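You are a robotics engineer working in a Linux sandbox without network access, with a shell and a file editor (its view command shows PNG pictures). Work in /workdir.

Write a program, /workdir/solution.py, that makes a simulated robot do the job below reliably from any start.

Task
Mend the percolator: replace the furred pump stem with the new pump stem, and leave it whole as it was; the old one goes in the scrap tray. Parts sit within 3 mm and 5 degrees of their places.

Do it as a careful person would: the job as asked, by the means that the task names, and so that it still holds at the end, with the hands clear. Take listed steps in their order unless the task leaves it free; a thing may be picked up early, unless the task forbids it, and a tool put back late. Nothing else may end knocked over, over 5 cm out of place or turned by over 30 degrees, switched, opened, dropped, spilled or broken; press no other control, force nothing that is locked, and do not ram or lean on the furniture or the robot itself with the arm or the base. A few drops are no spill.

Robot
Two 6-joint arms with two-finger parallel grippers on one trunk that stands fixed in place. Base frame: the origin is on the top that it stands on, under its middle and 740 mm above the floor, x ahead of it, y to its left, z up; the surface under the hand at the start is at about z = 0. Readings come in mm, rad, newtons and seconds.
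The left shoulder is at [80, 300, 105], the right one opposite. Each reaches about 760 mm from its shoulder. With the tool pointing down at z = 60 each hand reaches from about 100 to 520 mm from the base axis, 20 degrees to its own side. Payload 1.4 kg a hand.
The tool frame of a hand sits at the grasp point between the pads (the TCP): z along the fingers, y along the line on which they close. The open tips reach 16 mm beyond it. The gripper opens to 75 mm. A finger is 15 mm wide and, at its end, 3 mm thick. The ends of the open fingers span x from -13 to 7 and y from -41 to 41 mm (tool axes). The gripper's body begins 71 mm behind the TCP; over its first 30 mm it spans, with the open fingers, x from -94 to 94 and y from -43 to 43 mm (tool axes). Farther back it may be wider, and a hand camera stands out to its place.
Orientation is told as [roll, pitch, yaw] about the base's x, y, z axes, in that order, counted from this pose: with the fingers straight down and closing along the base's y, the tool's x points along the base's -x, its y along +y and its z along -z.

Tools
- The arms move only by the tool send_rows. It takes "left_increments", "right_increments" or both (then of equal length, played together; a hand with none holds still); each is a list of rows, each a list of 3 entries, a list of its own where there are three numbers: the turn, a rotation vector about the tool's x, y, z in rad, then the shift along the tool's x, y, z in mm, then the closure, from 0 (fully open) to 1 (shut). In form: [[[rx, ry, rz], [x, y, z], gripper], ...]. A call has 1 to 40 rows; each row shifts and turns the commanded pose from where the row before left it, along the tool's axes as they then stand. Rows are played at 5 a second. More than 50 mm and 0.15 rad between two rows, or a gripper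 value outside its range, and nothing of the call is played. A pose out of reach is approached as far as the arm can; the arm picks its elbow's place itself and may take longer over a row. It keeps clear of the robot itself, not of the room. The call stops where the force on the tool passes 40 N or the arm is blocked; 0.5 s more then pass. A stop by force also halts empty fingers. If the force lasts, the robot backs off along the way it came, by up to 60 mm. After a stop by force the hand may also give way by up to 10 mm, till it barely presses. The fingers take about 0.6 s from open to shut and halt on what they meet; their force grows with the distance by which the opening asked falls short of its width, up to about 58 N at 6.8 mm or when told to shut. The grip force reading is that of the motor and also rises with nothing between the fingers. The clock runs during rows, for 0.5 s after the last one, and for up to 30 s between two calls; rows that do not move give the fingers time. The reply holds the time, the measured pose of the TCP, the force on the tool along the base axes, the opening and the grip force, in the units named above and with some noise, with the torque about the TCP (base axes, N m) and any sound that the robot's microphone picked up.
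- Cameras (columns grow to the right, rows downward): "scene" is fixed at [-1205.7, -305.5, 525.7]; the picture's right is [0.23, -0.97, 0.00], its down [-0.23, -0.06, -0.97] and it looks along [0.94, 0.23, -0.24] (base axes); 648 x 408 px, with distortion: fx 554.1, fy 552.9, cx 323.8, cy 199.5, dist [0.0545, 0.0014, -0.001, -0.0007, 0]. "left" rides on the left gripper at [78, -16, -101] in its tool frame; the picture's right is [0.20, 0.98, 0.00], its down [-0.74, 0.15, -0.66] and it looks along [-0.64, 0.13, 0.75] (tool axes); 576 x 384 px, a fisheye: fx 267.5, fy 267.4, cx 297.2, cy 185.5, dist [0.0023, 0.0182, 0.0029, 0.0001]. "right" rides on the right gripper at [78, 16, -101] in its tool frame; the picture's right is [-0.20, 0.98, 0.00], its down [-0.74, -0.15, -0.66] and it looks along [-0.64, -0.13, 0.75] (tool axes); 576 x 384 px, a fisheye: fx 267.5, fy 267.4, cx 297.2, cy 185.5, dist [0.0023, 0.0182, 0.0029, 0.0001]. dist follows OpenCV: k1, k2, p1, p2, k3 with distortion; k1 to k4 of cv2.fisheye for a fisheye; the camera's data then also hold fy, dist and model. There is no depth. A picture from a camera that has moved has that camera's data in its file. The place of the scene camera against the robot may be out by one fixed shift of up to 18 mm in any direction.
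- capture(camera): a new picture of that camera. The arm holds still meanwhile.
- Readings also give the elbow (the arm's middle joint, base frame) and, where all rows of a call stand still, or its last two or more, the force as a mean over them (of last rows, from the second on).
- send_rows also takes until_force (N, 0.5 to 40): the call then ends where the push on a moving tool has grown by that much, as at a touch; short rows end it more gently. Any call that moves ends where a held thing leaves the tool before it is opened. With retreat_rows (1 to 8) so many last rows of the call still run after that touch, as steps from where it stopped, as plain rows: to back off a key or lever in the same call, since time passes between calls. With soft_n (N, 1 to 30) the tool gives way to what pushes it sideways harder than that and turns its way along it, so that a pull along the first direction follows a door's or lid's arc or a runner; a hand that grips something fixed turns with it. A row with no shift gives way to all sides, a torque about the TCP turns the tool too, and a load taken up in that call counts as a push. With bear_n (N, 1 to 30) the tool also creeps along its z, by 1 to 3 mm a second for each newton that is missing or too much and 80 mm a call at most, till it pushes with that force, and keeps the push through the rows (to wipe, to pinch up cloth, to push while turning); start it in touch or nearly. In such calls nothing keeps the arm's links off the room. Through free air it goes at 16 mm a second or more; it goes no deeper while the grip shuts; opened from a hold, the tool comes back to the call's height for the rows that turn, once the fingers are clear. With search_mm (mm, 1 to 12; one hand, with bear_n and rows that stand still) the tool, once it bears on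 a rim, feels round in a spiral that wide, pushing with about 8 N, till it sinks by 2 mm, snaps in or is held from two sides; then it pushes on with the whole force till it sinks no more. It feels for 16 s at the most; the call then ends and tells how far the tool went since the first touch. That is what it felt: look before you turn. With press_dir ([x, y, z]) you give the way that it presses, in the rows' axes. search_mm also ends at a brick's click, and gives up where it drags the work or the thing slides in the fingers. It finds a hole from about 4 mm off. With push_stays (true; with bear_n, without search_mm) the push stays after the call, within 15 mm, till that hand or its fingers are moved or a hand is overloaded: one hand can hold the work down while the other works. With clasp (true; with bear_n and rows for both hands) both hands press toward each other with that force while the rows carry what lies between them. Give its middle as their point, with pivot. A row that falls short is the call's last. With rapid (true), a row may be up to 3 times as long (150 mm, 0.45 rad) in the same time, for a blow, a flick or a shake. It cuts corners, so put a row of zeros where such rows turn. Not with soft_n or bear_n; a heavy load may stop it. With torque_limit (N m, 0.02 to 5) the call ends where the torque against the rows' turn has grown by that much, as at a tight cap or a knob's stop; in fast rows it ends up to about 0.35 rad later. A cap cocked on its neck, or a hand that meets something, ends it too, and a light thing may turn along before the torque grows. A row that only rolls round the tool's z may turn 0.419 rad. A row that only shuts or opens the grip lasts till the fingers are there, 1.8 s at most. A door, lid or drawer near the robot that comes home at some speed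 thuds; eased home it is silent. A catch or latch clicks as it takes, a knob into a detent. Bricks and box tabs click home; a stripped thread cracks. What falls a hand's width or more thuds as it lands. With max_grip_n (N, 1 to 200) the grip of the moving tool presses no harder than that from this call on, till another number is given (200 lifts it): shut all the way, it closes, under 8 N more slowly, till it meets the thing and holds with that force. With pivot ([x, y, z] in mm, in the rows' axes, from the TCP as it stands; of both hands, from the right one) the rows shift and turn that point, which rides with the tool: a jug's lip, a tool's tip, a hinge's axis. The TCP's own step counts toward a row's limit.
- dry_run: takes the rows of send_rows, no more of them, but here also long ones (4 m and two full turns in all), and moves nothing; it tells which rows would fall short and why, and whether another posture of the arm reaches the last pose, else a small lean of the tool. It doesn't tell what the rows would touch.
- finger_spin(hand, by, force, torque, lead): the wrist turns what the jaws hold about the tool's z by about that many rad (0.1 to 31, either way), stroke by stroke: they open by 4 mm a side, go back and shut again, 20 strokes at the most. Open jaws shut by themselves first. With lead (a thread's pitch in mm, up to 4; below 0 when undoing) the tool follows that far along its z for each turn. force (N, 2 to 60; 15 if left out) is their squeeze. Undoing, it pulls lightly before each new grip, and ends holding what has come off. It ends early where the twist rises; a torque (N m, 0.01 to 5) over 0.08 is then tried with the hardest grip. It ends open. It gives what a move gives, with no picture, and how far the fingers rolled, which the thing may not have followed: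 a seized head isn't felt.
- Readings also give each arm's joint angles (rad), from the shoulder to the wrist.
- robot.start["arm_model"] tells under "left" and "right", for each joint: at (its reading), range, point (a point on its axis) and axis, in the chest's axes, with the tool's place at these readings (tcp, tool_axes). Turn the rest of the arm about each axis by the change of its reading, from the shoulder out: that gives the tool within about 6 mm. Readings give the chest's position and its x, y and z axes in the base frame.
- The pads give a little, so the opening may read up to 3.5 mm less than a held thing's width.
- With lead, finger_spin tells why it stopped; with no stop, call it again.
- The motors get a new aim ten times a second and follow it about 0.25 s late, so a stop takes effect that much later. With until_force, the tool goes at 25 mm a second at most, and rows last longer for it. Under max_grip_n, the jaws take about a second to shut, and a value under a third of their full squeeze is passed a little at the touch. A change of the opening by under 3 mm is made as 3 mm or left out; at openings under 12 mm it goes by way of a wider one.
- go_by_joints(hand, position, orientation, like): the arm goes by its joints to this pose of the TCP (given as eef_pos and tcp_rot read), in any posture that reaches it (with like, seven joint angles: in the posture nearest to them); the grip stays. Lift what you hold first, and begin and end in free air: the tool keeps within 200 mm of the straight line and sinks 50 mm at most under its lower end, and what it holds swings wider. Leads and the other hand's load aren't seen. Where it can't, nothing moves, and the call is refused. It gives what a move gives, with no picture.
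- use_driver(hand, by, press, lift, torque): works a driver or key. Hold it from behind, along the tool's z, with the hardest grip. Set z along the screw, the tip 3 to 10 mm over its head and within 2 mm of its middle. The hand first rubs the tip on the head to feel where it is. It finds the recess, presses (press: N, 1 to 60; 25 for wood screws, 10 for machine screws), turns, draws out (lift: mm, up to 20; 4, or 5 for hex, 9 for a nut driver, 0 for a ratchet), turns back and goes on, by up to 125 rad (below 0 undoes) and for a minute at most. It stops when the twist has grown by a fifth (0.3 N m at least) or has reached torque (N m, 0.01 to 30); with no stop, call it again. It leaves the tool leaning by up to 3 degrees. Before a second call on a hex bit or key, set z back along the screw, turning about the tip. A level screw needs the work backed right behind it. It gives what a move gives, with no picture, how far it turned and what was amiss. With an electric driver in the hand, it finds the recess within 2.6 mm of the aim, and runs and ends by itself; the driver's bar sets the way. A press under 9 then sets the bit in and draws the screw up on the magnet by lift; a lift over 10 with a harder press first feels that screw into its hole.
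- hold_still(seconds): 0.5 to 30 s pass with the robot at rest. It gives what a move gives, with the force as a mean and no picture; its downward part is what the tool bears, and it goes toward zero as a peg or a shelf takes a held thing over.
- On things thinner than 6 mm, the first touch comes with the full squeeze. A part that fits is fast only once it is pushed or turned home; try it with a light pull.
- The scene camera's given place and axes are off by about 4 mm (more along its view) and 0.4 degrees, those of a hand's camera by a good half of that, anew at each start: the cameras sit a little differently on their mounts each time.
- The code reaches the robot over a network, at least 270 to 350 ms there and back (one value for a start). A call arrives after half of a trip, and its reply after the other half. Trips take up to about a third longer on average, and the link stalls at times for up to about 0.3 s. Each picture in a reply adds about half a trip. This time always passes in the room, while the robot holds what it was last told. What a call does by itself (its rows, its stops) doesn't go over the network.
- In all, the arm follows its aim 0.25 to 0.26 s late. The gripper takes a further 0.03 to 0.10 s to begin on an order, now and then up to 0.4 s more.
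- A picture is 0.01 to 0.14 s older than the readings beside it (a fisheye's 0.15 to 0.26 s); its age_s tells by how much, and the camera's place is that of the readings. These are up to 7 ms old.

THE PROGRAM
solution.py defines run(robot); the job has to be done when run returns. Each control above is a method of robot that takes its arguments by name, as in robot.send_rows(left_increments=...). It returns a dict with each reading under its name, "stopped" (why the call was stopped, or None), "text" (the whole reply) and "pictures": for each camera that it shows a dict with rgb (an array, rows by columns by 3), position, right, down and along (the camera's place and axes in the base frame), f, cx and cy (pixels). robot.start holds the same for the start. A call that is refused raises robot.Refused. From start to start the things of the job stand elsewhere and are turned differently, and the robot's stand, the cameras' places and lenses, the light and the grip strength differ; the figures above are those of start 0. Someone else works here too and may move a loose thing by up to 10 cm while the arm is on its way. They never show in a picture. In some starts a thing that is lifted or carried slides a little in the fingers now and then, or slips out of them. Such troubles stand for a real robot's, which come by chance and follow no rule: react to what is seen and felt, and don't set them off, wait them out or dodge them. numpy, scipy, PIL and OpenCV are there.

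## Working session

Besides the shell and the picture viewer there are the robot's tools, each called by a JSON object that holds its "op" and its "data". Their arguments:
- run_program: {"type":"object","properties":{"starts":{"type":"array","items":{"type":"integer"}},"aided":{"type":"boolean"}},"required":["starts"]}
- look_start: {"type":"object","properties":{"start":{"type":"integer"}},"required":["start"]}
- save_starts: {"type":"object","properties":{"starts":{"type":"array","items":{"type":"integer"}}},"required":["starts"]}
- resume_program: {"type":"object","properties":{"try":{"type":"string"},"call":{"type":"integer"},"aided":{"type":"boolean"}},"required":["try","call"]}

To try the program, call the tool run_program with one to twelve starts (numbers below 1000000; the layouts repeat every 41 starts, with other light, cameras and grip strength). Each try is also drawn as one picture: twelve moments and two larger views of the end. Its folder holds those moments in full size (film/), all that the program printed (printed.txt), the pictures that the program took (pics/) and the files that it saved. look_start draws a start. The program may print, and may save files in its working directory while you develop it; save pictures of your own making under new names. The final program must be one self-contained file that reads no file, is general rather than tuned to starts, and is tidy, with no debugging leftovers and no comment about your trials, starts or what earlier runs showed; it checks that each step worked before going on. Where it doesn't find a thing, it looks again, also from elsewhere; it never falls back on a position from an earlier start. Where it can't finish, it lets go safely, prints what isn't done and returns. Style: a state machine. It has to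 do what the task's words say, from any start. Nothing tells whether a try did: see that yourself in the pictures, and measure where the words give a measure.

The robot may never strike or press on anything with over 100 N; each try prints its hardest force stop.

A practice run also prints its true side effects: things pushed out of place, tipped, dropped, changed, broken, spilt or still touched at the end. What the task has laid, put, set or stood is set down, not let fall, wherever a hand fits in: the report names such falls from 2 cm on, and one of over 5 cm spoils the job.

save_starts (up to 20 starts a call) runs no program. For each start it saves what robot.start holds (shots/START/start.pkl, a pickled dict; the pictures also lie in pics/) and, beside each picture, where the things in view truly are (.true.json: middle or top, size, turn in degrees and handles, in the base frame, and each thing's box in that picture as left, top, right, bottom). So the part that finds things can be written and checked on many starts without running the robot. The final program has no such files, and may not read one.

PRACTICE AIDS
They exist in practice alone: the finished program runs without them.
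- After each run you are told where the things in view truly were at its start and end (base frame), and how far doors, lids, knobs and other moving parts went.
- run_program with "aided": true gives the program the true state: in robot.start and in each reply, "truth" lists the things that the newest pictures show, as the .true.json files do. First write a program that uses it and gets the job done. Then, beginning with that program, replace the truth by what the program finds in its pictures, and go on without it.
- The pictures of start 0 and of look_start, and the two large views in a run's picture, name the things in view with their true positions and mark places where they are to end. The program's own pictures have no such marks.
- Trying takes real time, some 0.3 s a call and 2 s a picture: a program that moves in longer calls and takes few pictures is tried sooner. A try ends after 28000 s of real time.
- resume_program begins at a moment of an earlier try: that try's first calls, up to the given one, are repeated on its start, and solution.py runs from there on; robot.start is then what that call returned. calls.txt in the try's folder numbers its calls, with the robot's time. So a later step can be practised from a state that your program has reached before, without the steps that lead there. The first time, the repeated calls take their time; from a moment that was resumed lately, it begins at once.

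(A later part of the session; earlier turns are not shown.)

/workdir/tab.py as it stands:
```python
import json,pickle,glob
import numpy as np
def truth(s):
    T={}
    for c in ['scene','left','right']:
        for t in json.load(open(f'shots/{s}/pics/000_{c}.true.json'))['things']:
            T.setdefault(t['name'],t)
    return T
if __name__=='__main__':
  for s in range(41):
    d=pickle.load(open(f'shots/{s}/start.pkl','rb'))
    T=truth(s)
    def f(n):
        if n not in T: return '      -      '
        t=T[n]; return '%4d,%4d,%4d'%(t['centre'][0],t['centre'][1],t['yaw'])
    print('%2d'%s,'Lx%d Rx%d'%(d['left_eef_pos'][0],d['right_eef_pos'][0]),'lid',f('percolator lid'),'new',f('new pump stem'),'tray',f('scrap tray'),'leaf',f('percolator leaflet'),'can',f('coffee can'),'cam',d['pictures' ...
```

```bash
cd /workdir && cat src/60_job.py
```

```text
FOUND = 0.5  # the share of a shape's edges that has to fit a picture
WORK_AREA = (np.array([230.0, 0.0, 0.0]), 420.0)  # middle and reach
NUDGES = [(0, 0), (-2.2, 0), (2.2, 0), (0, 0), (0, 2.2), (0, -2.2), (-4.4, 0), (4.4, 0)]  # mm outward, sideways


class Job:
    """The state machine: each state is a method that returns the next state."""

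    MOST_TROUBLES = 14

    def __init__(self, robot):
        self.robot = robot
        self.arms = [Arm(robot, side) for side in ("left", "right")]
        self.bench = Bench(self.arms)
        self.planner = Planner(self.bench)
        self.pictures, self.clutter = [], {}
        self.move = None
        self.grip = None  # the held part's pose in the tool frame
        self.lost = False  # the part has slipped and is yet to be seen
        self.holder = None  # the arm that is at the pot's handle
        self.target = None  # where the held part's base is to end
        self.nudges = 0
        self.troubles = 0

    def run(self, state):
        while state is not None:
            try:
                state = state()
            except (Trouble, self.robot.Refused) as trouble:
                print(f"{state.__name__}: {trouble}")
                self.troubles += 1
                if isinstance(trouble, Slipped) and self.grip is not None:
                    self.lose_part()
                if state == self.give_up:
                    break
                state = self.recover if self.troubles <= self.MOST_TROUBLES + 3 else self.give_up
        undone = self.bench.undone()
        print("Not done: " + "; ".join(undone) if undone else "The percolator is mended.")

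    # Moving about

    def carries(self, arm):
        return self.grip is not None and arm is self.move.arm

    def space(self, arm, other_pose=None):
        """The room for an arm and what it holds."""
        if self.grip is not None:
            self.move.part.place = self.move.arm.pose * self.grip
        if not self.carries(arm):
            return self.bench.space(arm, max(arm.width, 75 * (1 - arm.closure)), other_pose=other_pose)
        part = self.move.part
        held = self.grip.to_world(surface_points(part.shape.outline, 12.0))
        return self.bench.space(arm, arm.width, gone=self.bench.with_riders(part), held=held, other_pose=other_pose)

    def travel(self, arm, goal):
        """Takes an arm, and what it holds, to goal on a clear way."""
        arm.move(*self.space(arm).route(arm.aim, goal), step=30)
        if length(arm.pose.p - goal.p) > 15:
            arm.aim = arm.pose
            raise Trouble(f"the {arm.side} arm didn't get through")
        arm.lag = arm.lag + 0.5 * (arm.aim.p - arm.pose.p)

    def park(self, arm):
        if arm is not self.holder and length(arm.aim.p - arm.rest.p) > 20:
            self.travel(arm, arm.rest)

    def holding_at(self, base):
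        """The tool's pose that has the held part upright at base."""
        move = self.move
        axes = pointing(move.arm.outward(base) + move.give_swing, move.pitch)
        axes = turn_between((axes @ self.grip.R)[:, 2], UP) @ axes
        return Pose(base - axes @ self.grip.p, axes)

    def hover(self):
        """How far over its grasp the hand is clear of the part's stack."""
        part = self.move.part
        return max(self.bench.top(part.root) + 12 - part.pose.p[2] - part.floor, 30)

    def let_go_of_pot(self):
        arm, self.holder = self.holder, None
        arm.grip(HANDLE_OPENING)
        arm.move(self.move.brace.shifted(-45 * self.move.brace.R[:, 2]), step=12)
        self.park(arm)

    # Looking

    def look(self, arm):
        picture = arm.look()
        if self.grip is not None:
            self.move.part.place = self.move.arm.pose * self.grip
        return picture

    def views(self, arm, point, pitch, sought=()):
        """Pictures of the parts sought at a point from one place after another, by this arm and then by the other."""
        for looker in (arm, self.bench.other(arm)):
            if looker is self.holder:
                continue
            self.park(self.bench.other(looker))
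            if not self.carries(looker):
                looker.closure = 0.0
            held = self.bench.with_riders(self.move.part) if self.carries(looker) else []
            used = []
            for pose in view_poses(self.space(looker), point, pitch, self.bench.screens([*sought, *held])):
                if len(used) < 3 and all(length(pose.p - place) > 70 for place in used):
                    used.append(pose.p)
                    self.travel(looker, pose)
                    yield self.look(looker)

    def look_across(self, arm, pose, sideways):
        """Two pictures from either side of a pose and a little behind it; they tell how far off a thing is."""
        level = unit(pose.R[:, 2] * [1, 1, 0])
        space, pictures = self.space(arm), []
        for side in np.array([-1, 1]) * (1 if np.cross(level, pose.p - arm.aim.p)[2] > 0 else -1):
            choices = [pose.shifted(side * share * sideways * np.cross(UP, level) - back * level)
                       for share in (1, 0.7, 0.4, 0) for back in (35, 15, -5)]
            ease = np.minimum(space.ease([[choice] for choice in choices]), 8)
            self.travel(arm, choices[np.argmax(ease)])
            pictures.append(self.look(arm))
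        return pictures

    def mark_of(self, part):
        """What shows best where a part is: the lid on a closed pot, else the lowest part of its stack."""
        bench = self.bench
        return bench.lid if part.root is bench.pot and bench.lid.host is bench.pot else part.root

    def follow(self, part, pictures, reach=130):
        """Seeks a part's stack round its last place and notes where it is. Tells whether it was found."""
        bench, root, mark = self.bench, part.root, self.mark_of(part)
        rise = 0 if mark is root else mark.seat
        floor = TRAY_FLOOR * bench.in_tray(root)
        taken = [(other.shape, other.pose) for other in bench.known([root]) if other.host is None and other.pose.p[2] < 15]
        pose, share, _ = search_standing(mark.shape, [floor + rise], root.place.p, reach, pictures,
                                         bench.screens(bench.with_riders(root)), taken)
        moved = length(pose.p[:2] - root.place.p[:2]) > 15
        if share < FOUND + 0.1 * moved:
            return False
        root.place = upright(pose.p - rise * UP)
        if moved and root is bench.pot:
            self.follow_handle(pictures, 60)
        return True

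    def follow_handle(self, pictures, degrees):
        bench = self.bench
        found, dark = find_handle(bench.pot.place, pictures, bench.handle_bearing + np.radians(span(degrees, 1)))
        if dark > 0.5:
            bench.handle_bearing = found

    def find(self, arm, part):
        """Looks for a part's stack until a picture shows it. Returns that picture."""
        mark, pictures = self.mark_of(part), []
        for picture in self.views(arm, mark.pose.p + mark.shape.rings[0, 1] * UP, part.pitch, self.bench.with_riders(part.root)):
            if self.follow(part, [picture]):
                return picture
            pictures.append(picture)
        if pictures and self.follow(part, pictures, 300):
            return best_views(mark.shape, mark.pose, pictures, (), 1)[0]
        raise Trouble(f"the {part.name} isn't to be seen")

    def find_tray(self, arm):
        """Sees that the tray is in its place, or else where it is now. Tells whether it was in its place."""
        bench, pictures = self.bench, []
        for picture in self.views(arm, bench.tray.p, 30):
            if tray_shows(bench.tray, picture, bench.screens()):
                return True
            pictures.append(picture)
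            pose, red = find_tray(bench.tray.p, 130, pictures, bench.screens())
            if len(pictures) > 1 and red > 0.8:
                bench.tray = pose
                return False
        raise Trouble("the tray isn't to be seen")

    def measure(self, part, pictures):
        """Fits a part that is about where it was thought to be; a thin one gets its height from its host."""
        screens = self.bench.screens([part])
        lean = 0.02 if len(pictures) > 1 else 0.003
        if part.host is not None and part.shape.radius < 40:
            guess = self.measure(part.host, pictures) * upright(part.seat * UP)
            if part.shape is SPRING:
                return guess
            pose, share = fit_standing(part.shape, guess, pictures, screens, 3, 0, lean)
            return pose if share > FOUND else guess
        pose, share = fit_standing(part.shape, part.pose, pictures, screens, lean=lean)
        if share < FOUND + 0.1 and self.follow(part, pictures, 16):
            pose, share = fit_standing(part.shape, part.pose, pictures, screens, lean=lean)
        if share < FOUND:
            raise Moved(f"the {part.name} isn't where it was")
        if part.host is None:
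            part.place = upright(pose.p)
        return pose

    def check_grip(self, picture):
        """Notes how the held part sits in the fingers."""
        arm, part = self.move.arm, self.move.part
        if arm.width < part.width - 4:
            raise Slipped(f"the {part.name} isn't in the hand")
        if part.shape is not SPRING:
            pose, share = fit_held(part.shape, picture.tool * self.grip, picture, picture.tool.to_world([0, 0, part.pad]))
            if share > FOUND:
                self.grip = picture.tool.inverse() * pose
        part.place = picture.tool * self.grip

    def lose_part(self):
        """Notes where a part that slipped will have landed: back on its old host, on its new one or on the table."""
        move = self.move
        part, base = move.part, (move.arm.pose * self.grip).p
        self.grip, self.lost = None, True
        part.place = upright(at_height(base, 0))
        if part.host is None and move.host is not None and length((base - move.host.pose.p)[:2]) < 12:
            part.host, part.astray = move.host, part is self.bench.lid

    # States

    def survey(self):
        """Each arm looks round from above, which also shows how its joints differ from their readings."""
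        for arm in self.arms:
            arm.move(Pose(at_height(arm.pose.p - [25, 0, 0], 165), pointing(0, 15)), arm.posed(*SURVEY_VIEWS[0]))
            pictures = []
            for _ in range(2):
                for view in SURVEY_VIEWS:
                    arm.move(arm.posed(*np.add(view, (8, 0, 15, 5, 0, 0) if len(pictures) >= len(SURVEY_VIEWS) else 0)), step=35)
                    pictures.append(arm.look())
                features = track_features(pictures)
                arm.mount, error = calibrate(arm.chain, arm.read_mount, pictures, features)
                if error < 0.9:
                    break
            for picture in pictures:
                arm.locate(picture)
            self.pictures += pictures
            self.clutter[arm] = feature_cloud(pictures, features) - arm.chain.shift
            arm.aim = arm.pose
            arm.move(*[arm.posed(angle, 220, 220, 22) for angle in (20, -10, -35)], arm.rest, step=35)
        return self.level

    def level(self):
        """Lets the arms agree with each other, and with the heights at which the lid and the new stem stand."""
        own = [[picture for picture in self.pictures if picture.arm is arm] for arm in self.arms]
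        errors, screens = [], []
        for shape, z in ((LID, self.bench.lid.seat), (STEM, 0)):
            pose, share, _ = max((search_standing(shape, [z, z - 8, z + 8], *WORK_AREA, pictures, screens, screens)
                                  for pictures in own), key=lambda find: find[2])
            if share > FOUND:
                errors.append([sighting_error(shape, upright(at_height(pose.p, z)), pictures, screens) for pictures in own])
                screens = [(POT, upright(at_height(pose.p, 0)))]
        apart = [left - right for left, right in errors if left is not None and right is not None]
        for i, arm in enumerate(self.arms):
            heights = [pair[i][2] for pair in errors if pair[i] is not None]
            arm.chain.shift = arm.chain.shift + at_height((i - 0.5) * np.mean(apart or [np.zeros(3)], axis=0),
                                                          -np.mean(heights or [0]))
            arm.aim = arm.pose
            for picture in own[i]:
                arm.locate(picture)
        return self.locate

    def locate(self):
        """Finds the pot, the new stem and the tray in the pictures so far."""
        bench, pictures = self.bench, self.pictures
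        pose, share, _ = search_standing(LID, [bench.lid.seat], *WORK_AREA, pictures)
        if share < FOUND:
            return self.look_round
        bench.pot.place = upright(at_height(pose.p, 0))
        bench.handle_bearing, dark = find_handle(bench.pot.place, pictures, np.radians(np.arange(0, 360, 2)))
        screens = bench.screens([bench.new])
        pose, share, _ = search_standing(STEM, [0], *WORK_AREA, pictures, screens, [(POT, bench.pot.place)])
        tray, red = find_tray(*WORK_AREA, pictures, screens)
        if share < FOUND or dark < 0.4 or red < 0.7:
            return self.look_round
        bench.new.place, bench.tray = upright(at_height(pose.p, 0)), tray
        bench.map_table(pictures, np.concatenate([cloud + arm.chain.shift for arm, cloud in self.clutter.items()]))
        return self.choose

    def look_round(self):
        """Takes more pictures, from other places than before."""
        self.troubles += 4
        if self.troubles > self.MOST_TROUBLES:
            raise Trouble("the pot, the new stem or the tray isn't to be seen")
        self.pictures = self.pictures if self.troubles <= 4 else []
        for arm in self.arms:
            angles = np.arange(-25, 90, 25) + self.troubles
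            for angle in angles:
                arm.move(arm.posed(angle, 160 + 4 * self.troubles, 200, 12 + self.troubles / 2), step=35)
                self.pictures.append(arm.look())
            arm.move(*[arm.posed(angle, 200, 215, 20) for angle in angles[::-1]], arm.rest, step=35)
        return self.level

    def choose(self):
        self.move = self.planner.next_move() if self.troubles <= self.MOST_TROUBLES else None
        if self.move is None:
            return self.finish
        return self.approach if self.move.brace is None else self.reach_handle

    def reach_handle(self):
        """The other hand goes to the pot's handle, since the lid is a push fit."""
        bench, move = self.bench, self.move
        arm, before = bench.other(move.arm), bench.pot.place.p
        picture = self.find(arm, bench.lid)
        if length(bench.pot.place.p - before) > 15:
            return self.choose
        self.follow_handle([picture], 16)
        move.brace = self.planner.handle_grasp(arm, move.grasp(bench.lid.pose.p))
        self.park(move.arm)
        arm.closure = 1 - HANDLE_OPENING / 75
        self.travel(arm, move.brace.shifted(-45 * move.brace.R[:, 2]))
        self.holder = arm
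        return self.take_handle

    def take_handle(self):
        bench, move, arm = self.bench, self.move, self.holder
        before = bench.pot.place.p
        self.find(move.arm, bench.lid)
        if length(bench.pot.place.p - before) > 18:
            raise Moved("the pot isn't where it was")
        if arm.feel(move.brace, 6, 8) > 10:
            raise Trouble("the hand met something at the handle")
        arm.settle(1.5)
        arm.grip(0, 30)
        if not 10 < arm.width < 26:
            raise Trouble("the hand missed the handle")
        return self.grasp

    def approach(self):
        """Sees that the part is still in its place."""
        part = self.move.part
        before = part.pose.p
        self.find(self.move.arm, part)
        return self.choose if length(part.pose.p - before) > 25 else self.grasp

    def grasp(self):
        move = self.move
        arm, part = move.arm, move.part
        self.park(self.bench.other(arm))
        arm.closure = 0.0
        over = move.grasp(part.pose.p).shifted(self.hover() * UP)
        if part.shape is SPRING:
            pose = self.measure(part, self.look_across(arm, over.shifted(10 * UP), 50))
        else:
            self.travel(arm, over)
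            pose = self.measure(part, [arm.look()])
        grasp = move.grasp(pose.p)
        arm.closure = 1 - part.opening / 75
        arm.move(grasp.shifted(self.hover() * UP))
        arm.settle(1.5)
        if arm.feel(grasp, 5, 6) > 3:
            raise Trouble(f"the hand met something at the {part.name}")
        arm.settle(0.8)
        arm.grip(0, part.force)
        if abs(arm.width - part.width) > 3:
            raise Trouble(f"the fingers closed to {arm.width:.0f} mm on the {part.name}")
        self.grip = arm.pose.inverse() * upright(pose.p)
        self.grip.p[1] = 0
        return self.lift

    def lift(self):
        bench, arm, part = self.bench, self.move.arm, self.move.part
        start, rise = arm.aim, self.planner.lift(part, part.pose.p, part.host)
        if arm.feel(start.shifted(rise * UP), 25 if part is bench.lid else 8, 6) > 5:
            arm.feel(start, 5, 4)
            self.grip = None
            raise Trouble(f"the {part.name} doesn't come off")
        part.host, part.astray = None, False
        self.check_grip(arm.look())
        if self.holder is not None:
            self.let_go_of_pot()
        self.nudges = 0
        return self.set_down if self.move.host is None else self.align

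    def set_down(self):
        bench, move = self.bench, self.move
        arm = move.arm
        if move.spot[2] > 0 and not self.find_tray(arm):
            move.spot = at_height(bench.tray.p, TRAY_FLOOR)
        self.park(bench.other(arm))
        self.travel(arm, self.holding_at(move.spot + 45 * UP))
        self.check_grip(arm.look())
        arm.move(self.holding_at(move.spot + 16 * UP), step=12)
        short = arm.feel(self.holding_at(move.spot - 22 * UP), 4, 3, slack=30)
        if short >= 30:
            self.check_grip(arm.look())
        if not short or (arm.pose * self.grip).p[2] > move.spot[2] + 10:
            bench.block(move.spot)
            raise Trouble(f"the {move.part.name} didn't meet the table")
        return self.release

    def align(self):
        """Holds the part over its host, and measures both in the same pictures."""
        bench, move = self.bench, self.move
        arm, part, host = move.arm, move.part, move.host
        top = bench.top(host.root)
        self.park(bench.other(arm))
        over = self.holding_at(at_height(host.pose.p, top + (15 if part.shape is STEM else 27)))
        pictures = self.look_across(arm, over, part.shape.radius + 43)
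        self.check_grip(pictures[-1])
        try:
            pose = self.measure(host, pictures)
        except Moved:
            return self.find_host
        if host.shape is STEM:
            self.target = pose.to_world(STEM.height * UP) + (part.seat - STEM.height) * UP
        else:
            self.target = at_height(pose.to_world(POT.height * UP), pose.p[2] + part.seat)
        return self.seat

    def find_host(self):
        """The host has been moved: looks for it, and plans the rest of the move anew."""
        move = self.move
        self.troubles += 1
        if self.troubles > self.MOST_TROUBLES:
            raise Trouble(f"the {move.host.name} can't be made out")
        self.find(self.bench.other(move.arm), move.host)
        self.move = self.planner.again(move)
        return self.set_down if self.move.host is None else self.align

    def seat(self):
        """Lowers the part by feel; where it is blocked, it is lifted for another try."""
        bench, move = self.bench, self.move
        arm, part = move.arm, move.part
        yaw = arm.outward(self.target) + move.give_swing
        target = self.target + turn([0, 0, yaw]) @ [*NUDGES[self.nudges], 0]
        clear = bench.top(move.host.root) - move.host.pose.p[2] - part.seat + 14
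        entry = 12 if part.shape is STEM else clear - 9
        arm.move(self.holding_at(target + clear * UP), step=10)
        arm.settle(1.0)
        arm.heard = ""
        if not arm.feel(self.holding_at(target + entry * UP), 5, 8 if part.shape is STEM else 4):
            arm.settle(0.5)
            arm.feel(self.holding_at(target - 8 * UP), 3, 2, slack=12)
        if 5.5 <= (arm.pose * self.grip).p[2] - target[2] < 22:
            self.check_grip(arm.look())
        short = (arm.pose * self.grip).p[2] - target[2]
        if part is bench.lid and (short < 7 or "snap" in arm.heard):
            return self.press_lid
        if -6.5 < short < (SPRING.height if part is bench.spring else 5.5):
            return self.release
        self.nudges += 1
        arm.move(arm.aim.shifted((clear - short) * UP), step=6)
        if self.nudges == len(NUDGES):
            raise Trouble(f"the {part.name} doesn't go on")
        return self.align

    def press_lid(self):
        """Pushes the lid till it is heard to snap home."""
        arm = self.move.arm
        touch = arm.pose
        for force in (22, 34):
            if "snap" not in arm.heard:
                arm.feel(touch.shifted(-0.8 * force * UP), force, 2, slack=30)
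        self.move.part.astray = "snap" not in arm.heard
        self.troubles += 3 * self.move.part.astray
        arm.move(arm.pose.shifted(1.5 * UP), step=8)
        return self.release

    def release(self):
        move = self.move
        arm, part = move.arm, move.part
        part.place, part.host = upright((arm.pose * self.grip).p), move.host
        self.grip = None
        arm.grip(part.opening)
        arm.move(arm.aim.shifted(self.hover() * UP), step=10)
        return self.check

    def check(self):
        """Sees that the part is where it was put."""
        arm, part = self.move.arm, self.move.part
        self.lost = False
        picture = self.find(arm, part)
        if part.host is not None and part.shape is not SPRING:
            pose, share = fit_standing(part.shape, part.pose, [picture], self.bench.screens([part]), 4, 4, 0.05)
            if share < 0.3 or length(pose.p - part.pose.p) > 8:
                part.astray = True
                raise Trouble(f"the {part.name} isn't in its seat")
        return self.choose

    def recover(self):
        """Gets the hands clear; a part that is still held is put aside."""
        move = self.move
        if move is None:
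            return self.choose if self.bench.tray else self.locate
        arm = move.arm
        if self.grip is None and arm.closure > 1 - move.part.opening / 75:
            arm.grip(move.part.opening)
        if self.holder is not None:
            self.let_go_of_pot()
        if arm.aim.p[2] < 170:
            arm.feel(Pose(at_height(arm.aim.p, 175), arm.aim.R), 10, 10)
        if self.grip is None:
            return self.check if self.lost else self.choose
        self.move = self.planner.aside(move.part, [arm], [arm], move)
        return self.set_down

    def give_up(self):
        """Lowers what is held till it rests, lets go and lifts the hands."""
        for arm in self.arms:
            if self.carries(arm):
                arm.feel(arm.pose.shifted(-((arm.pose * self.grip).p[2] + 10) * UP), 4, 5)
            if self.carries(arm) or arm is self.holder:
                arm.grip(arm.width + 24)
            if arm.pose.p[2] < 170:
                arm.feel(Pose(at_height(arm.pose.p, 175), arm.aim.R), 10, 10)
        return None

    def finish(self):
        for arm in self.arms:
            self.park(arm)
        return None


def run(robot):
    job = Job(robot)
    job.run(job.survey)
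```

```bash
cd /workdir && cat devjob.py ed.py stub.sh lg.sh sl.sh exp8.py vf.py
```

```text
"""dev only: runs the Job with logs, picture dumps and checkpoints. conf.json: {"ck":path,"stop":n}"""
import harness,core,functools,sys,traceback
from harness import *
KEY={'pot':'percolator pot','lid':'percolator lid','spreader plate':'spreader','basket':'grounds','spring':'spring','furred stem':'furred','new stem':'new pump'}
W=None;J=None
def true_base(name):
    try: t=W.truth(KEY[name])
    except IndexError: return None
    p=np.array([*t['centre'][:2],t['foot_top_z'][0]],float)
    if name=='pot': p-=6*heading(np.radians(t['yaw']))
    return p
def nearest(shape,pose):
    c=[(n,true_base(n)) for n in KEY if {'pot':POT,'lid':LID,'spreader plate':SPREADER,'basket':BASKET,'spring':SPRING}.get(n,STEM) is shape]
    c=[(n,p) for n,p in c if p is not None]
    if not c: return '?',''
    n,p=min(c,key=lambda e:length(e[1]-pose.p)); return n,f"err {pose.p-p} tilt {W.truth(KEY[n])['tilt']}"
SH={id(v):k for k,v in vars(core).items() if isinstance(v,Shape)}
depth=[0]
def spy(name):
    f=getattr(core,name)
    def g(shape,*a,**k):
        depth[0]+=1
        try: r=f(shape,*a,**k)
        finally: depth[0]-=1
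        if not depth[0]:
            n,e=nearest(shape,r[0]); W.log(f'   {name[:8]} {SH[id(shape)]} {r[0].p} lean {np.degrees(r[0].R[:2,2])} q {r[1]:.2f} {e}')
            with open('fits.pkl','ab') as o: pickle.dump((W.last,name,SH[id(shape)],r[0],r[1]),o)
        return r
    setattr(core,name,g)
for n in('fit_standing','fit_held','search_standing'): spy(n)
_fh=core.find_handle
_cal=core.calibrate
def cal(chain,m,P,F):
    r=_cal(chain,m,P,F); W.log('   cal',len(F[0]),'%.2f'%r[1],np.degrees(chain.offsets),chain.shift); return r
core.calibrate=cal
def fh(*a):
    r=_fh(*a)
    try: W.log(f"   handle {np.degrees(r[0]):.1f} dark {r[1]:.2f} err {np.degrees(wrap(r[0]-np.radians(W.truth('percolator pot')['yaw']))):.1f}")
    except IndexError: pass
    return r
core.find_handle=fh
_look=Arm.look
def look(a):
    p=_look(a); W.last=W.n
    if J.pictures or a.chain.offsets.any(): dump(p,str(W.n))
    return p
Arm.look=look
_play=Arm.play
def play(a,*x,**k):
    try: return _play(a,*x,**k)
    finally:
        e=np.degrees(a.command.angle_to(a.read_pose))
        if e>1.3 or length(a.lag)>6: W.log(f'   ?? command off {e:.1f} deg, lag {a.lag}')
Arm.play=play
_feel=Arm.feel
def feel(a,*x,**k):
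    r=_feel(a,*x,**k)
    if r: W.log(f'   feel short {r:.1f}')
    return r
Arm.feel=feel
def boot(robot,ck):
    global W,J
    W,(J,state)=restore(robot,'/workdir/'+ck)
    fresh=Bench(J.arms)
    for p,f in zip(J.bench.parts,fresh.parts): p.__dict__.update({k:v for k,v in f.__dict__.items() if k not in('host','place','shifts','lying','astray','fallen') or k not in p.__dict__})
    return W,J,state
def run(robot):
    global W,J
    conf=json.load(open('/workdir/conf.json'))
    if conf.get('ck'):
        W,J,state=boot(robot,conf['ck'])
        state=conf.get('state',state)
    else: W=Wrap(robot); J=Job(W); state='survey'
    count=[0]
    for name in STATES:
        def wrapped(self,f=getattr(Job,name),name=name):
            m=self.move
            if name=='locate' and not os.path.exists('p/sl0.pkl'):
                for a in self.arms:
                    for i,p in enumerate([p for p in self.pictures if p.arm is a][:10]): dump(p,f's{a.side[0]}{i}')
                P=self.pictures; self.pictures=[]; save(W,(self,name),f'{W.n}'); self.pictures=P
                if conf.get('stop',99)<0: return None
            if name in('choose','align','recover'):
                if name=='choose':
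                    self.pictures=[]; count[0]+=1
                save(W,(self,name),f'{W.n}'); W.pt()
                if count[0]>conf.get('stop',99): return None
            W.log(f'== {name} call {W.n}',*([m.arm.side,m.part.name,'->',m.host.name if m.host else m.spot,'pitch',m.pitch,'swings',np.degrees([m.take_swing,m.give_swing])] if m and name in('approach','reach_handle') else []))
            if name=='seat':
                held=(m.arm.pose*self.grip).p; th=true_base(m.part.name); tt=true_base(m.host.name)
                if th is not None and tt is not None:
                    d=(held-th)-(self.target-tt); d=turn([0,0,-(m.arm.outward(self.target)+m.give_swing)])@d
                    W.log(f'   REL {m.part.name.split()[0]} out {d[0]:.1f} side {d[1]:.1f} pitch {m.pitch} nudge {self.nudges}')
            try: return f(self)
            except Exception as e: W.log('!! ',name,repr(e)); raise
        wrapped.__name__=name; setattr(Job,name,wrapped)
    try: J.run(getattr(J,state))
    except SystemExit: pass
    W.pt()
    if 'truth' in robot.start and conf.get('final',1):
        W.log('END',W.n,W.t)
STATES=[n for n in 'survey level locate look_round choose reach_handle take_handle approach grasp lift set_down align find_host seek seat press_lid release check recover give_up finish'.split() if hasattr(Job,n)]
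def sub(f,a,b,n=1):
    f=f if '/' in f else __import__('glob').glob(f'/workdir/src/{f}*.py')[0]
    s=open(f).read(); assert s.count(a)>=1,(f,a); open(f,'w').write(s.replace(a,b,n))
def between(f,a,b,new):
    f=f if '/' in f else __import__('glob').glob(f'/workdir/src/{f}*.py')[0]
    s=open(f).read(); i=s.index(a); j=s.index(b,i) if b else len(s); open(f,'w').write(s[:i]+new+s[j:])
#!/bin/bash
# stub.sh module : dev stub as solution.py (after an import check)
cd /workdir; python build.py && printf "import sys; sys.path.insert(0,'/workdir')\nfrom $1 import run\n" > solution.py && (cd /tmp && python -c "import runpy; print('ok',runpy.run_path('/workdir/solution.py')['run'])")
#!/bin/bash
# lg.sh RUN_startS fromcall tocall [width] [egrep -v pattern]
f=$(ls -d /workdir/runs/0*$1 | tail -1)/log.txt
awk -v a=${2:-0} -v b=${3:-99999} '/^[0-9]+ /{n=$1} n>=a&&n<=b' $f | grep -Ev "capture|CHECKP|${5:-   T }" | sed "s/{'until_force': /uf/;s/{'max_grip_n': /mg/;s/}//;s/ send / /;s/ t [0-9.]* / /;s/stopped in row/row/;s/(left hand): //;s/(right hand): //;s/, /,/g" | cut -c1-${4:-170}
#!/bin/bash
# sl.sh RUN pattern before after width : log lines round the first few matches
f=$(ls -d /workdir/runs/0*$1 | tail -1)/log.txt
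grep -Ev "capture|CHECKP|^   T " $f | grep -E -m${6:-1} -B${3:-4} -A${4:-4} "$2" | sed "s/{'until_force': /uf/;s/{'max_grip_n': /mg/;s/}//;s/ send / /;s/ t [0-9.]* / /;s/stopped in row/row/;s/(left hand): //;s/(right hand): //;s/, /,/g" | cut -c1-${5:-130}
from harness import *
import devjob
def run(robot):
    W,J,state=devjob.boot(robot,'runs/027_start29/ck_228.pkl')
    arm=J.arms[0]; part=J.bench.spreader
    J.move=J.planner.next_move(); move=J.move
    J.find(arm,part)
    def meas():
        arm.closure=0.0
        J.travel(arm,move.grasp(part.pose.p).shifted(30*UP))
        pose=J.measure(part,[arm.look()]); return pose
    out=heading(arm.outward(part.pose.p))
    for opening in (44,27):
        pose=meas(); g=move.grasp(pose.p)
        arm.closure=1-opening/75; arm.move(g.shifted(12*UP)); arm.settle(1.0)
        s=arm.feel(g.shifted(-15*UP),3,2,slack=20)
        W.log('RES touch opening',opening,'tips at',6-15+s,'now',6+arm.pose.p[2]-g.p[2]); arm.move(g.shifted(30*UP))
    for do,dz in [(0,0),(-2,0),(2,0),(4,0),(6,0),(8,0),(4,2),(2,2),(0,2),(0,-1.5),(-2,-1.5),(-4,-1.5),(2,-1.5),(4,3.5),(2,3.5)]:
        pose=meas(); g0=move.grasp(pose.p); g=g0.shifted(do*out+dz*UP)
        arm.closure=1-44/75; arm.move(g.shifted(30*UP)); arm.settle(1.5)
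        s=arm.feel(g,5,6); arm.settle(0.5)
        p=arm.look(); now,q=fit_standing(SPREADER,pose,[p],(),3,3)
        e=turn([0,0,-bearing(out)])@(arm.pose.p-g0.p-(now.p-pose.p)); e0=turn([0,0,-bearing(out)])@(arm.pose.p-g0.p)
        t0=devjob.true_base('spreader plate'); before=arm.pose.p
        try: arm.grip(0,25)
        except Slipped: pass
        w=arm.width; rise=arm.pose.p-before
        arm.grip(44); arm.move(arm.pose.shifted(30*UP)); arm.look()
        W.log('RES',do,dz,'read',e0,'seen',e,'%.2f'%q,'short %.1f'%s,'w',w,'hand moved',rise,'part moved',devjob.true_base('spreader plate')-t0)
        part.place=upright(part.place.p+devjob.true_base('spreader plate')-t0)
"""vf.py RUN_startS cols zoom size call[:SHAPE] ... : pictures with the fits made on them -> v/m.png (zoom 0: whole picture)"""
import sys,glob,core
from dims import *
def fits(d):
    F=[];f=open(d+'/fits.pkl','rb')
    while True:
        try: F.append(pickle.load(f))
        except EOFError: return F
def rundir(r): return sorted(glob.glob('/workdir/runs/0*'+r))[-1]
if __name__=='__main__':
    k=float(sys.argv[3]);size=int(sys.argv[4]);O=[];L=[]
    for a in sys.argv[5:]:
        d=rundir(sys.argv[1])
        if '/' in a: r,a=a.split('/'); d=rundir(r)
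        n,*w=a.split(':');p=load(f'{d}/p/{n}.pkl')
        items=[(getattr(core,s),pose) for c,_,s,pose,q in fits(d) if c==int(n)] if 'raw' not in w else []
        if not size or not items:
            im=cv2.resize(np.ascontiguousarray(p.rgb[:,:,::-1]),None,fx=k,fy=k,interpolation=cv2.INTER_CUBIC)
            for i,(sh,pose) in enumerate(items):
                for u in p.project(pose.to_world(visible_edges(sh,pose,p,[])[0])): cv2.circle(im,tuple(((u+.5)*k*8-4).astype(int).tolist()),6,[(0,0,255),(0,255,255),(255,0,255)][i%3],-1,cv2.LINE_AA,3)
            im=np.ascontiguousarray(im[::-1,::-1])
            if size: c=np.array(im.shape[1::-1])*[.5,.68]; x,y=(c-size*k/2).astype(int); y=min(y,im.shape[0]-int(size*k)); im=im[y:y+int(size*k),x:x+int(size*k)]
            O.append(im)
        else:
            if w: items.sort(key=lambda it:it[0] is not getattr(core,w[0]))
            O.append(draw(p,items,int(k),size))
        L.append(a)
    montage(O,'v/m.png',int(sys.argv[2]),1,L)
```

```bash
cd /workdir && grep -E "^== (approach|reach_handle|recover|find_host|choose)|!!|heard|CHECKP" runs/027_start21/log.txt | tail -50 | cut -c1-170; cat harness.py; cat t_plan.py
```

```text
== recover call 332
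!!  set_down Trouble('the right arm has no clear way')
CHECKPOINT 333 call 333
== recover call 333
!!  set_down Trouble('the right arm has no clear way')
CHECKPOINT 333 call 333
== recover call 333
!!  set_down Trouble('the right arm has no clear way')
CHECKPOINT 333 call 333
== recover call 333
!!  set_down Trouble('the right arm has no clear way')
CHECKPOINT 333 call 333
== recover call 333
!!  set_down Trouble('the right arm has no clear way')
CHECKPOINT 333 call 333
== recover call 333
!!  set_down Trouble('the right arm has no clear way')
CHECKPOINT 333 call 333
== recover call 333
!!  set_down Trouble('the right arm has no clear way')
CHECKPOINT 333 call 333
== recover call 333
!!  set_down Trouble('the right arm has no clear way')
CHECKPOINT 333 call 333
== recover call 333
!!  set_down Trouble('the right arm has no clear way')
CHECKPOINT 333 call 333
== recover call 333
!!  set_down Trouble('the right arm has no clear way')
CHECKPOINT 333 call 333
== recover call 333
!!  set_down Trouble('the right arm has no clear way')
CHECKPOINT 333 call 333
== recover call 333
!!  set_down Trouble('the right arm has no clear way')
CHECKPOINT 333 call 333
== recover call 333
!!  set_down Trouble('the right arm has no clear way')
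CHECKPOINT 333 call 333
== recover call 333
!!  set_down Trouble('the right arm has no clear way')
CHECKPOINT 333 call 333
== recover call 333
!!  set_down Trouble('the right arm has no clear way')
CHECKPOINT 333 call 333
== recover call 333
!!  set_down Trouble('the right arm has no clear way')
CHECKPOINT 333 call 333
== recover call 333
!!  set_down Trouble('the right arm has no clear way')
"""dev only: logging wrapper, picture dumps, checkpoints"""
import pickle,copyreg,os,time,numpy as np,json
import core
from core import *
np.set_printoptions(suppress=True,linewidth=200,precision=1)
def _state(self):
    return {k:v for k,v in self.__dict__.items() if k not in('tones','slopes','hues','edges')}
Picture.__getstate__=_state
class Wrap:
    def __init__(s,robot): s.bind(robot); s.n=0; s.last=0; s.T={}; s.t=0; s.upd(robot.start)
    def bind(s,robot): s.r=robot; s.start=robot.start; s.Refused=robot.Refused; s.f=open('log.txt','a',buffering=1)
    def __getstate__(s): return {'n':s.n,'T':s.T,'t':s.t,'last':s.last}
    def __setstate__(s,d): s.__dict__.update(d)
    def log(s,*a): print(*a,file=s.f)
    def upd(s,r):
        for t in r.get('truth') or []: s.T[t['name']]=t
    def truth(s,key):
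        t=[t for n,t in s.T.items() if key in n][0]
        return t
    def base(s,key):
        t=s.truth(key); return np.array([t['centre'][0],t['centre'][1],t['foot_top_z'][0]])
    def pt(s):
        s.log('   T',' | '.join('%s %s %s t%s'%(n.split()[0][:5]+n.split()[-1][:4],t['centre'][:2],t['foot_top_z'],t['tilt']) for n,t in s.T.items() if 'centre' in t and not any(k in n for k in('leaflet','can'))))
    def call(s,name,**kw):
        r=getattr(s.r,name)(**kw); s.n+=1; s.upd(r)
        if name in('capture',): s.log(s.n,'capture',kw['camera']); return r
        if name=='dry_run': s.log(s.n,'dry',r['text'][:300].replace('\n',' / ')); return r
        extra=[l for l in r['text'].split('\n') if not l.startswith(('left_','right_','chest','time_s','stops so far','left joints','right joints'))]
        s.t=r['time_s']
        for h in('left','right'):
            if h+'_increments' in kw or kw.get('hand')==h:
                s.log(s.n,name[:4],h[0],len(kw.get(h+'_increments',[])),{k:v for k,v in kw.items() if 'incr' not in k} or '','t',r['time_s'],r[h+'_eef_pos'],'F',r[h+'_contact_force'],'w',r[h+'_width'],r[h+'_grip_force'],*[e.replace('the force on the tool changed by as much as was asked; the commanded pose now lies on the row\'s line, as far along as the tool got','TOUCH')[:200] for e in extra])
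        return r
    def __getattr__(s,name):
        if name in('send_rows','capture','dry_run','hold_still','go_by_joints'): return lambda **kw: s.call(name,**kw)
def dump(p,name):
    d=_state(p).copy(); a=d.pop('arm'); d['side']=a.side; d['width']=a.width; d['T']=dict(a.robot.T); d['usable']=cv2.imencode('.png',d['usable'].astype(np.uint8))[1]; d['rgb']=cv2.imencode('.png',d['rgb'])[1]
    os.makedirs('p',exist_ok=True); pickle.dump(d,open(f'p/{name}.pkl','wb'))
def load(path):
    d=pickle.load(open(path,'rb')); p=Picture.__new__(Picture); p.__dict__.update(d)
    if p.rgb.ndim<3: p.rgb=cv2.imdecode(p.rgb,-1); p.usable=cv2.imdecode(p.usable,-1)
    p.usable=p.usable.astype(np.float32); return p
def save(W,obj,name): pickle.dump((W,obj),open(f'ck_{name}.pkl','wb')); W.log('CHECKPOINT',name,'call',W.n)
def restore(robot,path):
    W,obj=pickle.load(open(path,'rb')); W.bind(robot); return W,obj
"""offline: plans the whole job on all layouts with true positions"""
import sys,time
from harness import *
from tab import truth
class Rb: pass
def leaflet(t):
    a=np.radians(t['yaw']);c=np.array([*t['centre'][:2],0.]);u=heading(a);v=heading(a+np.pi/2); v=v*np.sign(v@c)
    return np.array([c+x*u+y*v+z*UP for x in np.arange(-210,211,15) for y in (-98,-50,0,50) for z in np.arange(0,290,22)]),c,u,v
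def setup(s,shift=None):
    r=Rb(); r.start=pickle.load(open(f'shots/{s}/start.pkl','rb')); T=truth(s)
    extra={0:{'new pump stem':{'centre':[148,42]}}}; T={**extra.get(s,{}),**T}
    if 'new pump stem' not in T or 'percolator lid' not in T: return None
    J=Job(r); B=J.bench
    for a in J.arms: a.aim=a.rest
    B.pot.place=upright([*T['percolator lid']['centre'][:2],0]); B.handle_bearing=np.radians(T['percolator lid']['yaw'])
    B.new.place=upright([*T['new pump stem']['centre'][:2],0]); B.tray=Pose([*T['scrap tray']['centre'][:2],0],turn([0,0,np.radians(T['scrap tray']['yaw'])]))
    L,c,u,v=leaflet(T['percolator leaflet']); B.fixtures=np.concatenate([B.fixtures,L,surface_points([(50,0),(50,140),(0,140)],15)+[*T['coffee can']['centre'][:2],0]])
    P=B.chart.points; bare=~((np.abs((P-c)@u)<215)&(np.abs((P-c)@v)<100))&(np.abs(P[...,1])<720)
    bare&=~np.all(np.abs(B.tray.to_local(P)[...,:2])<[104,60],axis=-1)
    if s in(0,5,26,31): bare&=(P[...,1]-P[...,0]<330)
    B.free_radius=ndimage.distance_transform_edt(bare)*8
    return J
def sim(J):
    B=J.bench; out=[]
    for k in range(16):
        m=J.planner.next_move()
        if m is None: return out
        txt=f"{m.arm.side[0].upper()}:{m.part.name[:4]}>{m.host.name[:3] if m.host else '%d,%d'%tuple(m.spot[:2])} {m.pitch}"+('/%d/%d'%tuple(np.degrees([m.take_swing,m.give_swing]).round()) if m.take_swing or m.give_swing else '')
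        out.append(txt)
        if m.brace: g=m.brace; out.append('h%d/%d'%(np.degrees(np.arccos(-g.R[2,2])).round(),np.degrees(wrap(bearing(g.R[:,2])-B.handle_bearing-np.pi)).round()))
        if not next(view_poses(J.space(m.arm),J.mark_of(m.part).pose.p+J.mark_of(m.part).shape.rings[0,1]*UP,30,B.screens(B.with_riders(m.part.root))),None): out.append('!!VIEW')
        m.part.host=m.host
        if m.host is None: m.part.place=upright(m.spot)
    return out+['!!LOOP']
if __name__=='__main__':
  for s in map(int,sys.argv[1:] or range(41)):
    J=setup(s)
    if J is None: continue
    t=time.time()
    try: print(s,' | '.join(sim(J)),'%.0fs'%(time.time()-t))
    except Trouble as e: print(s,'!!',e)
```

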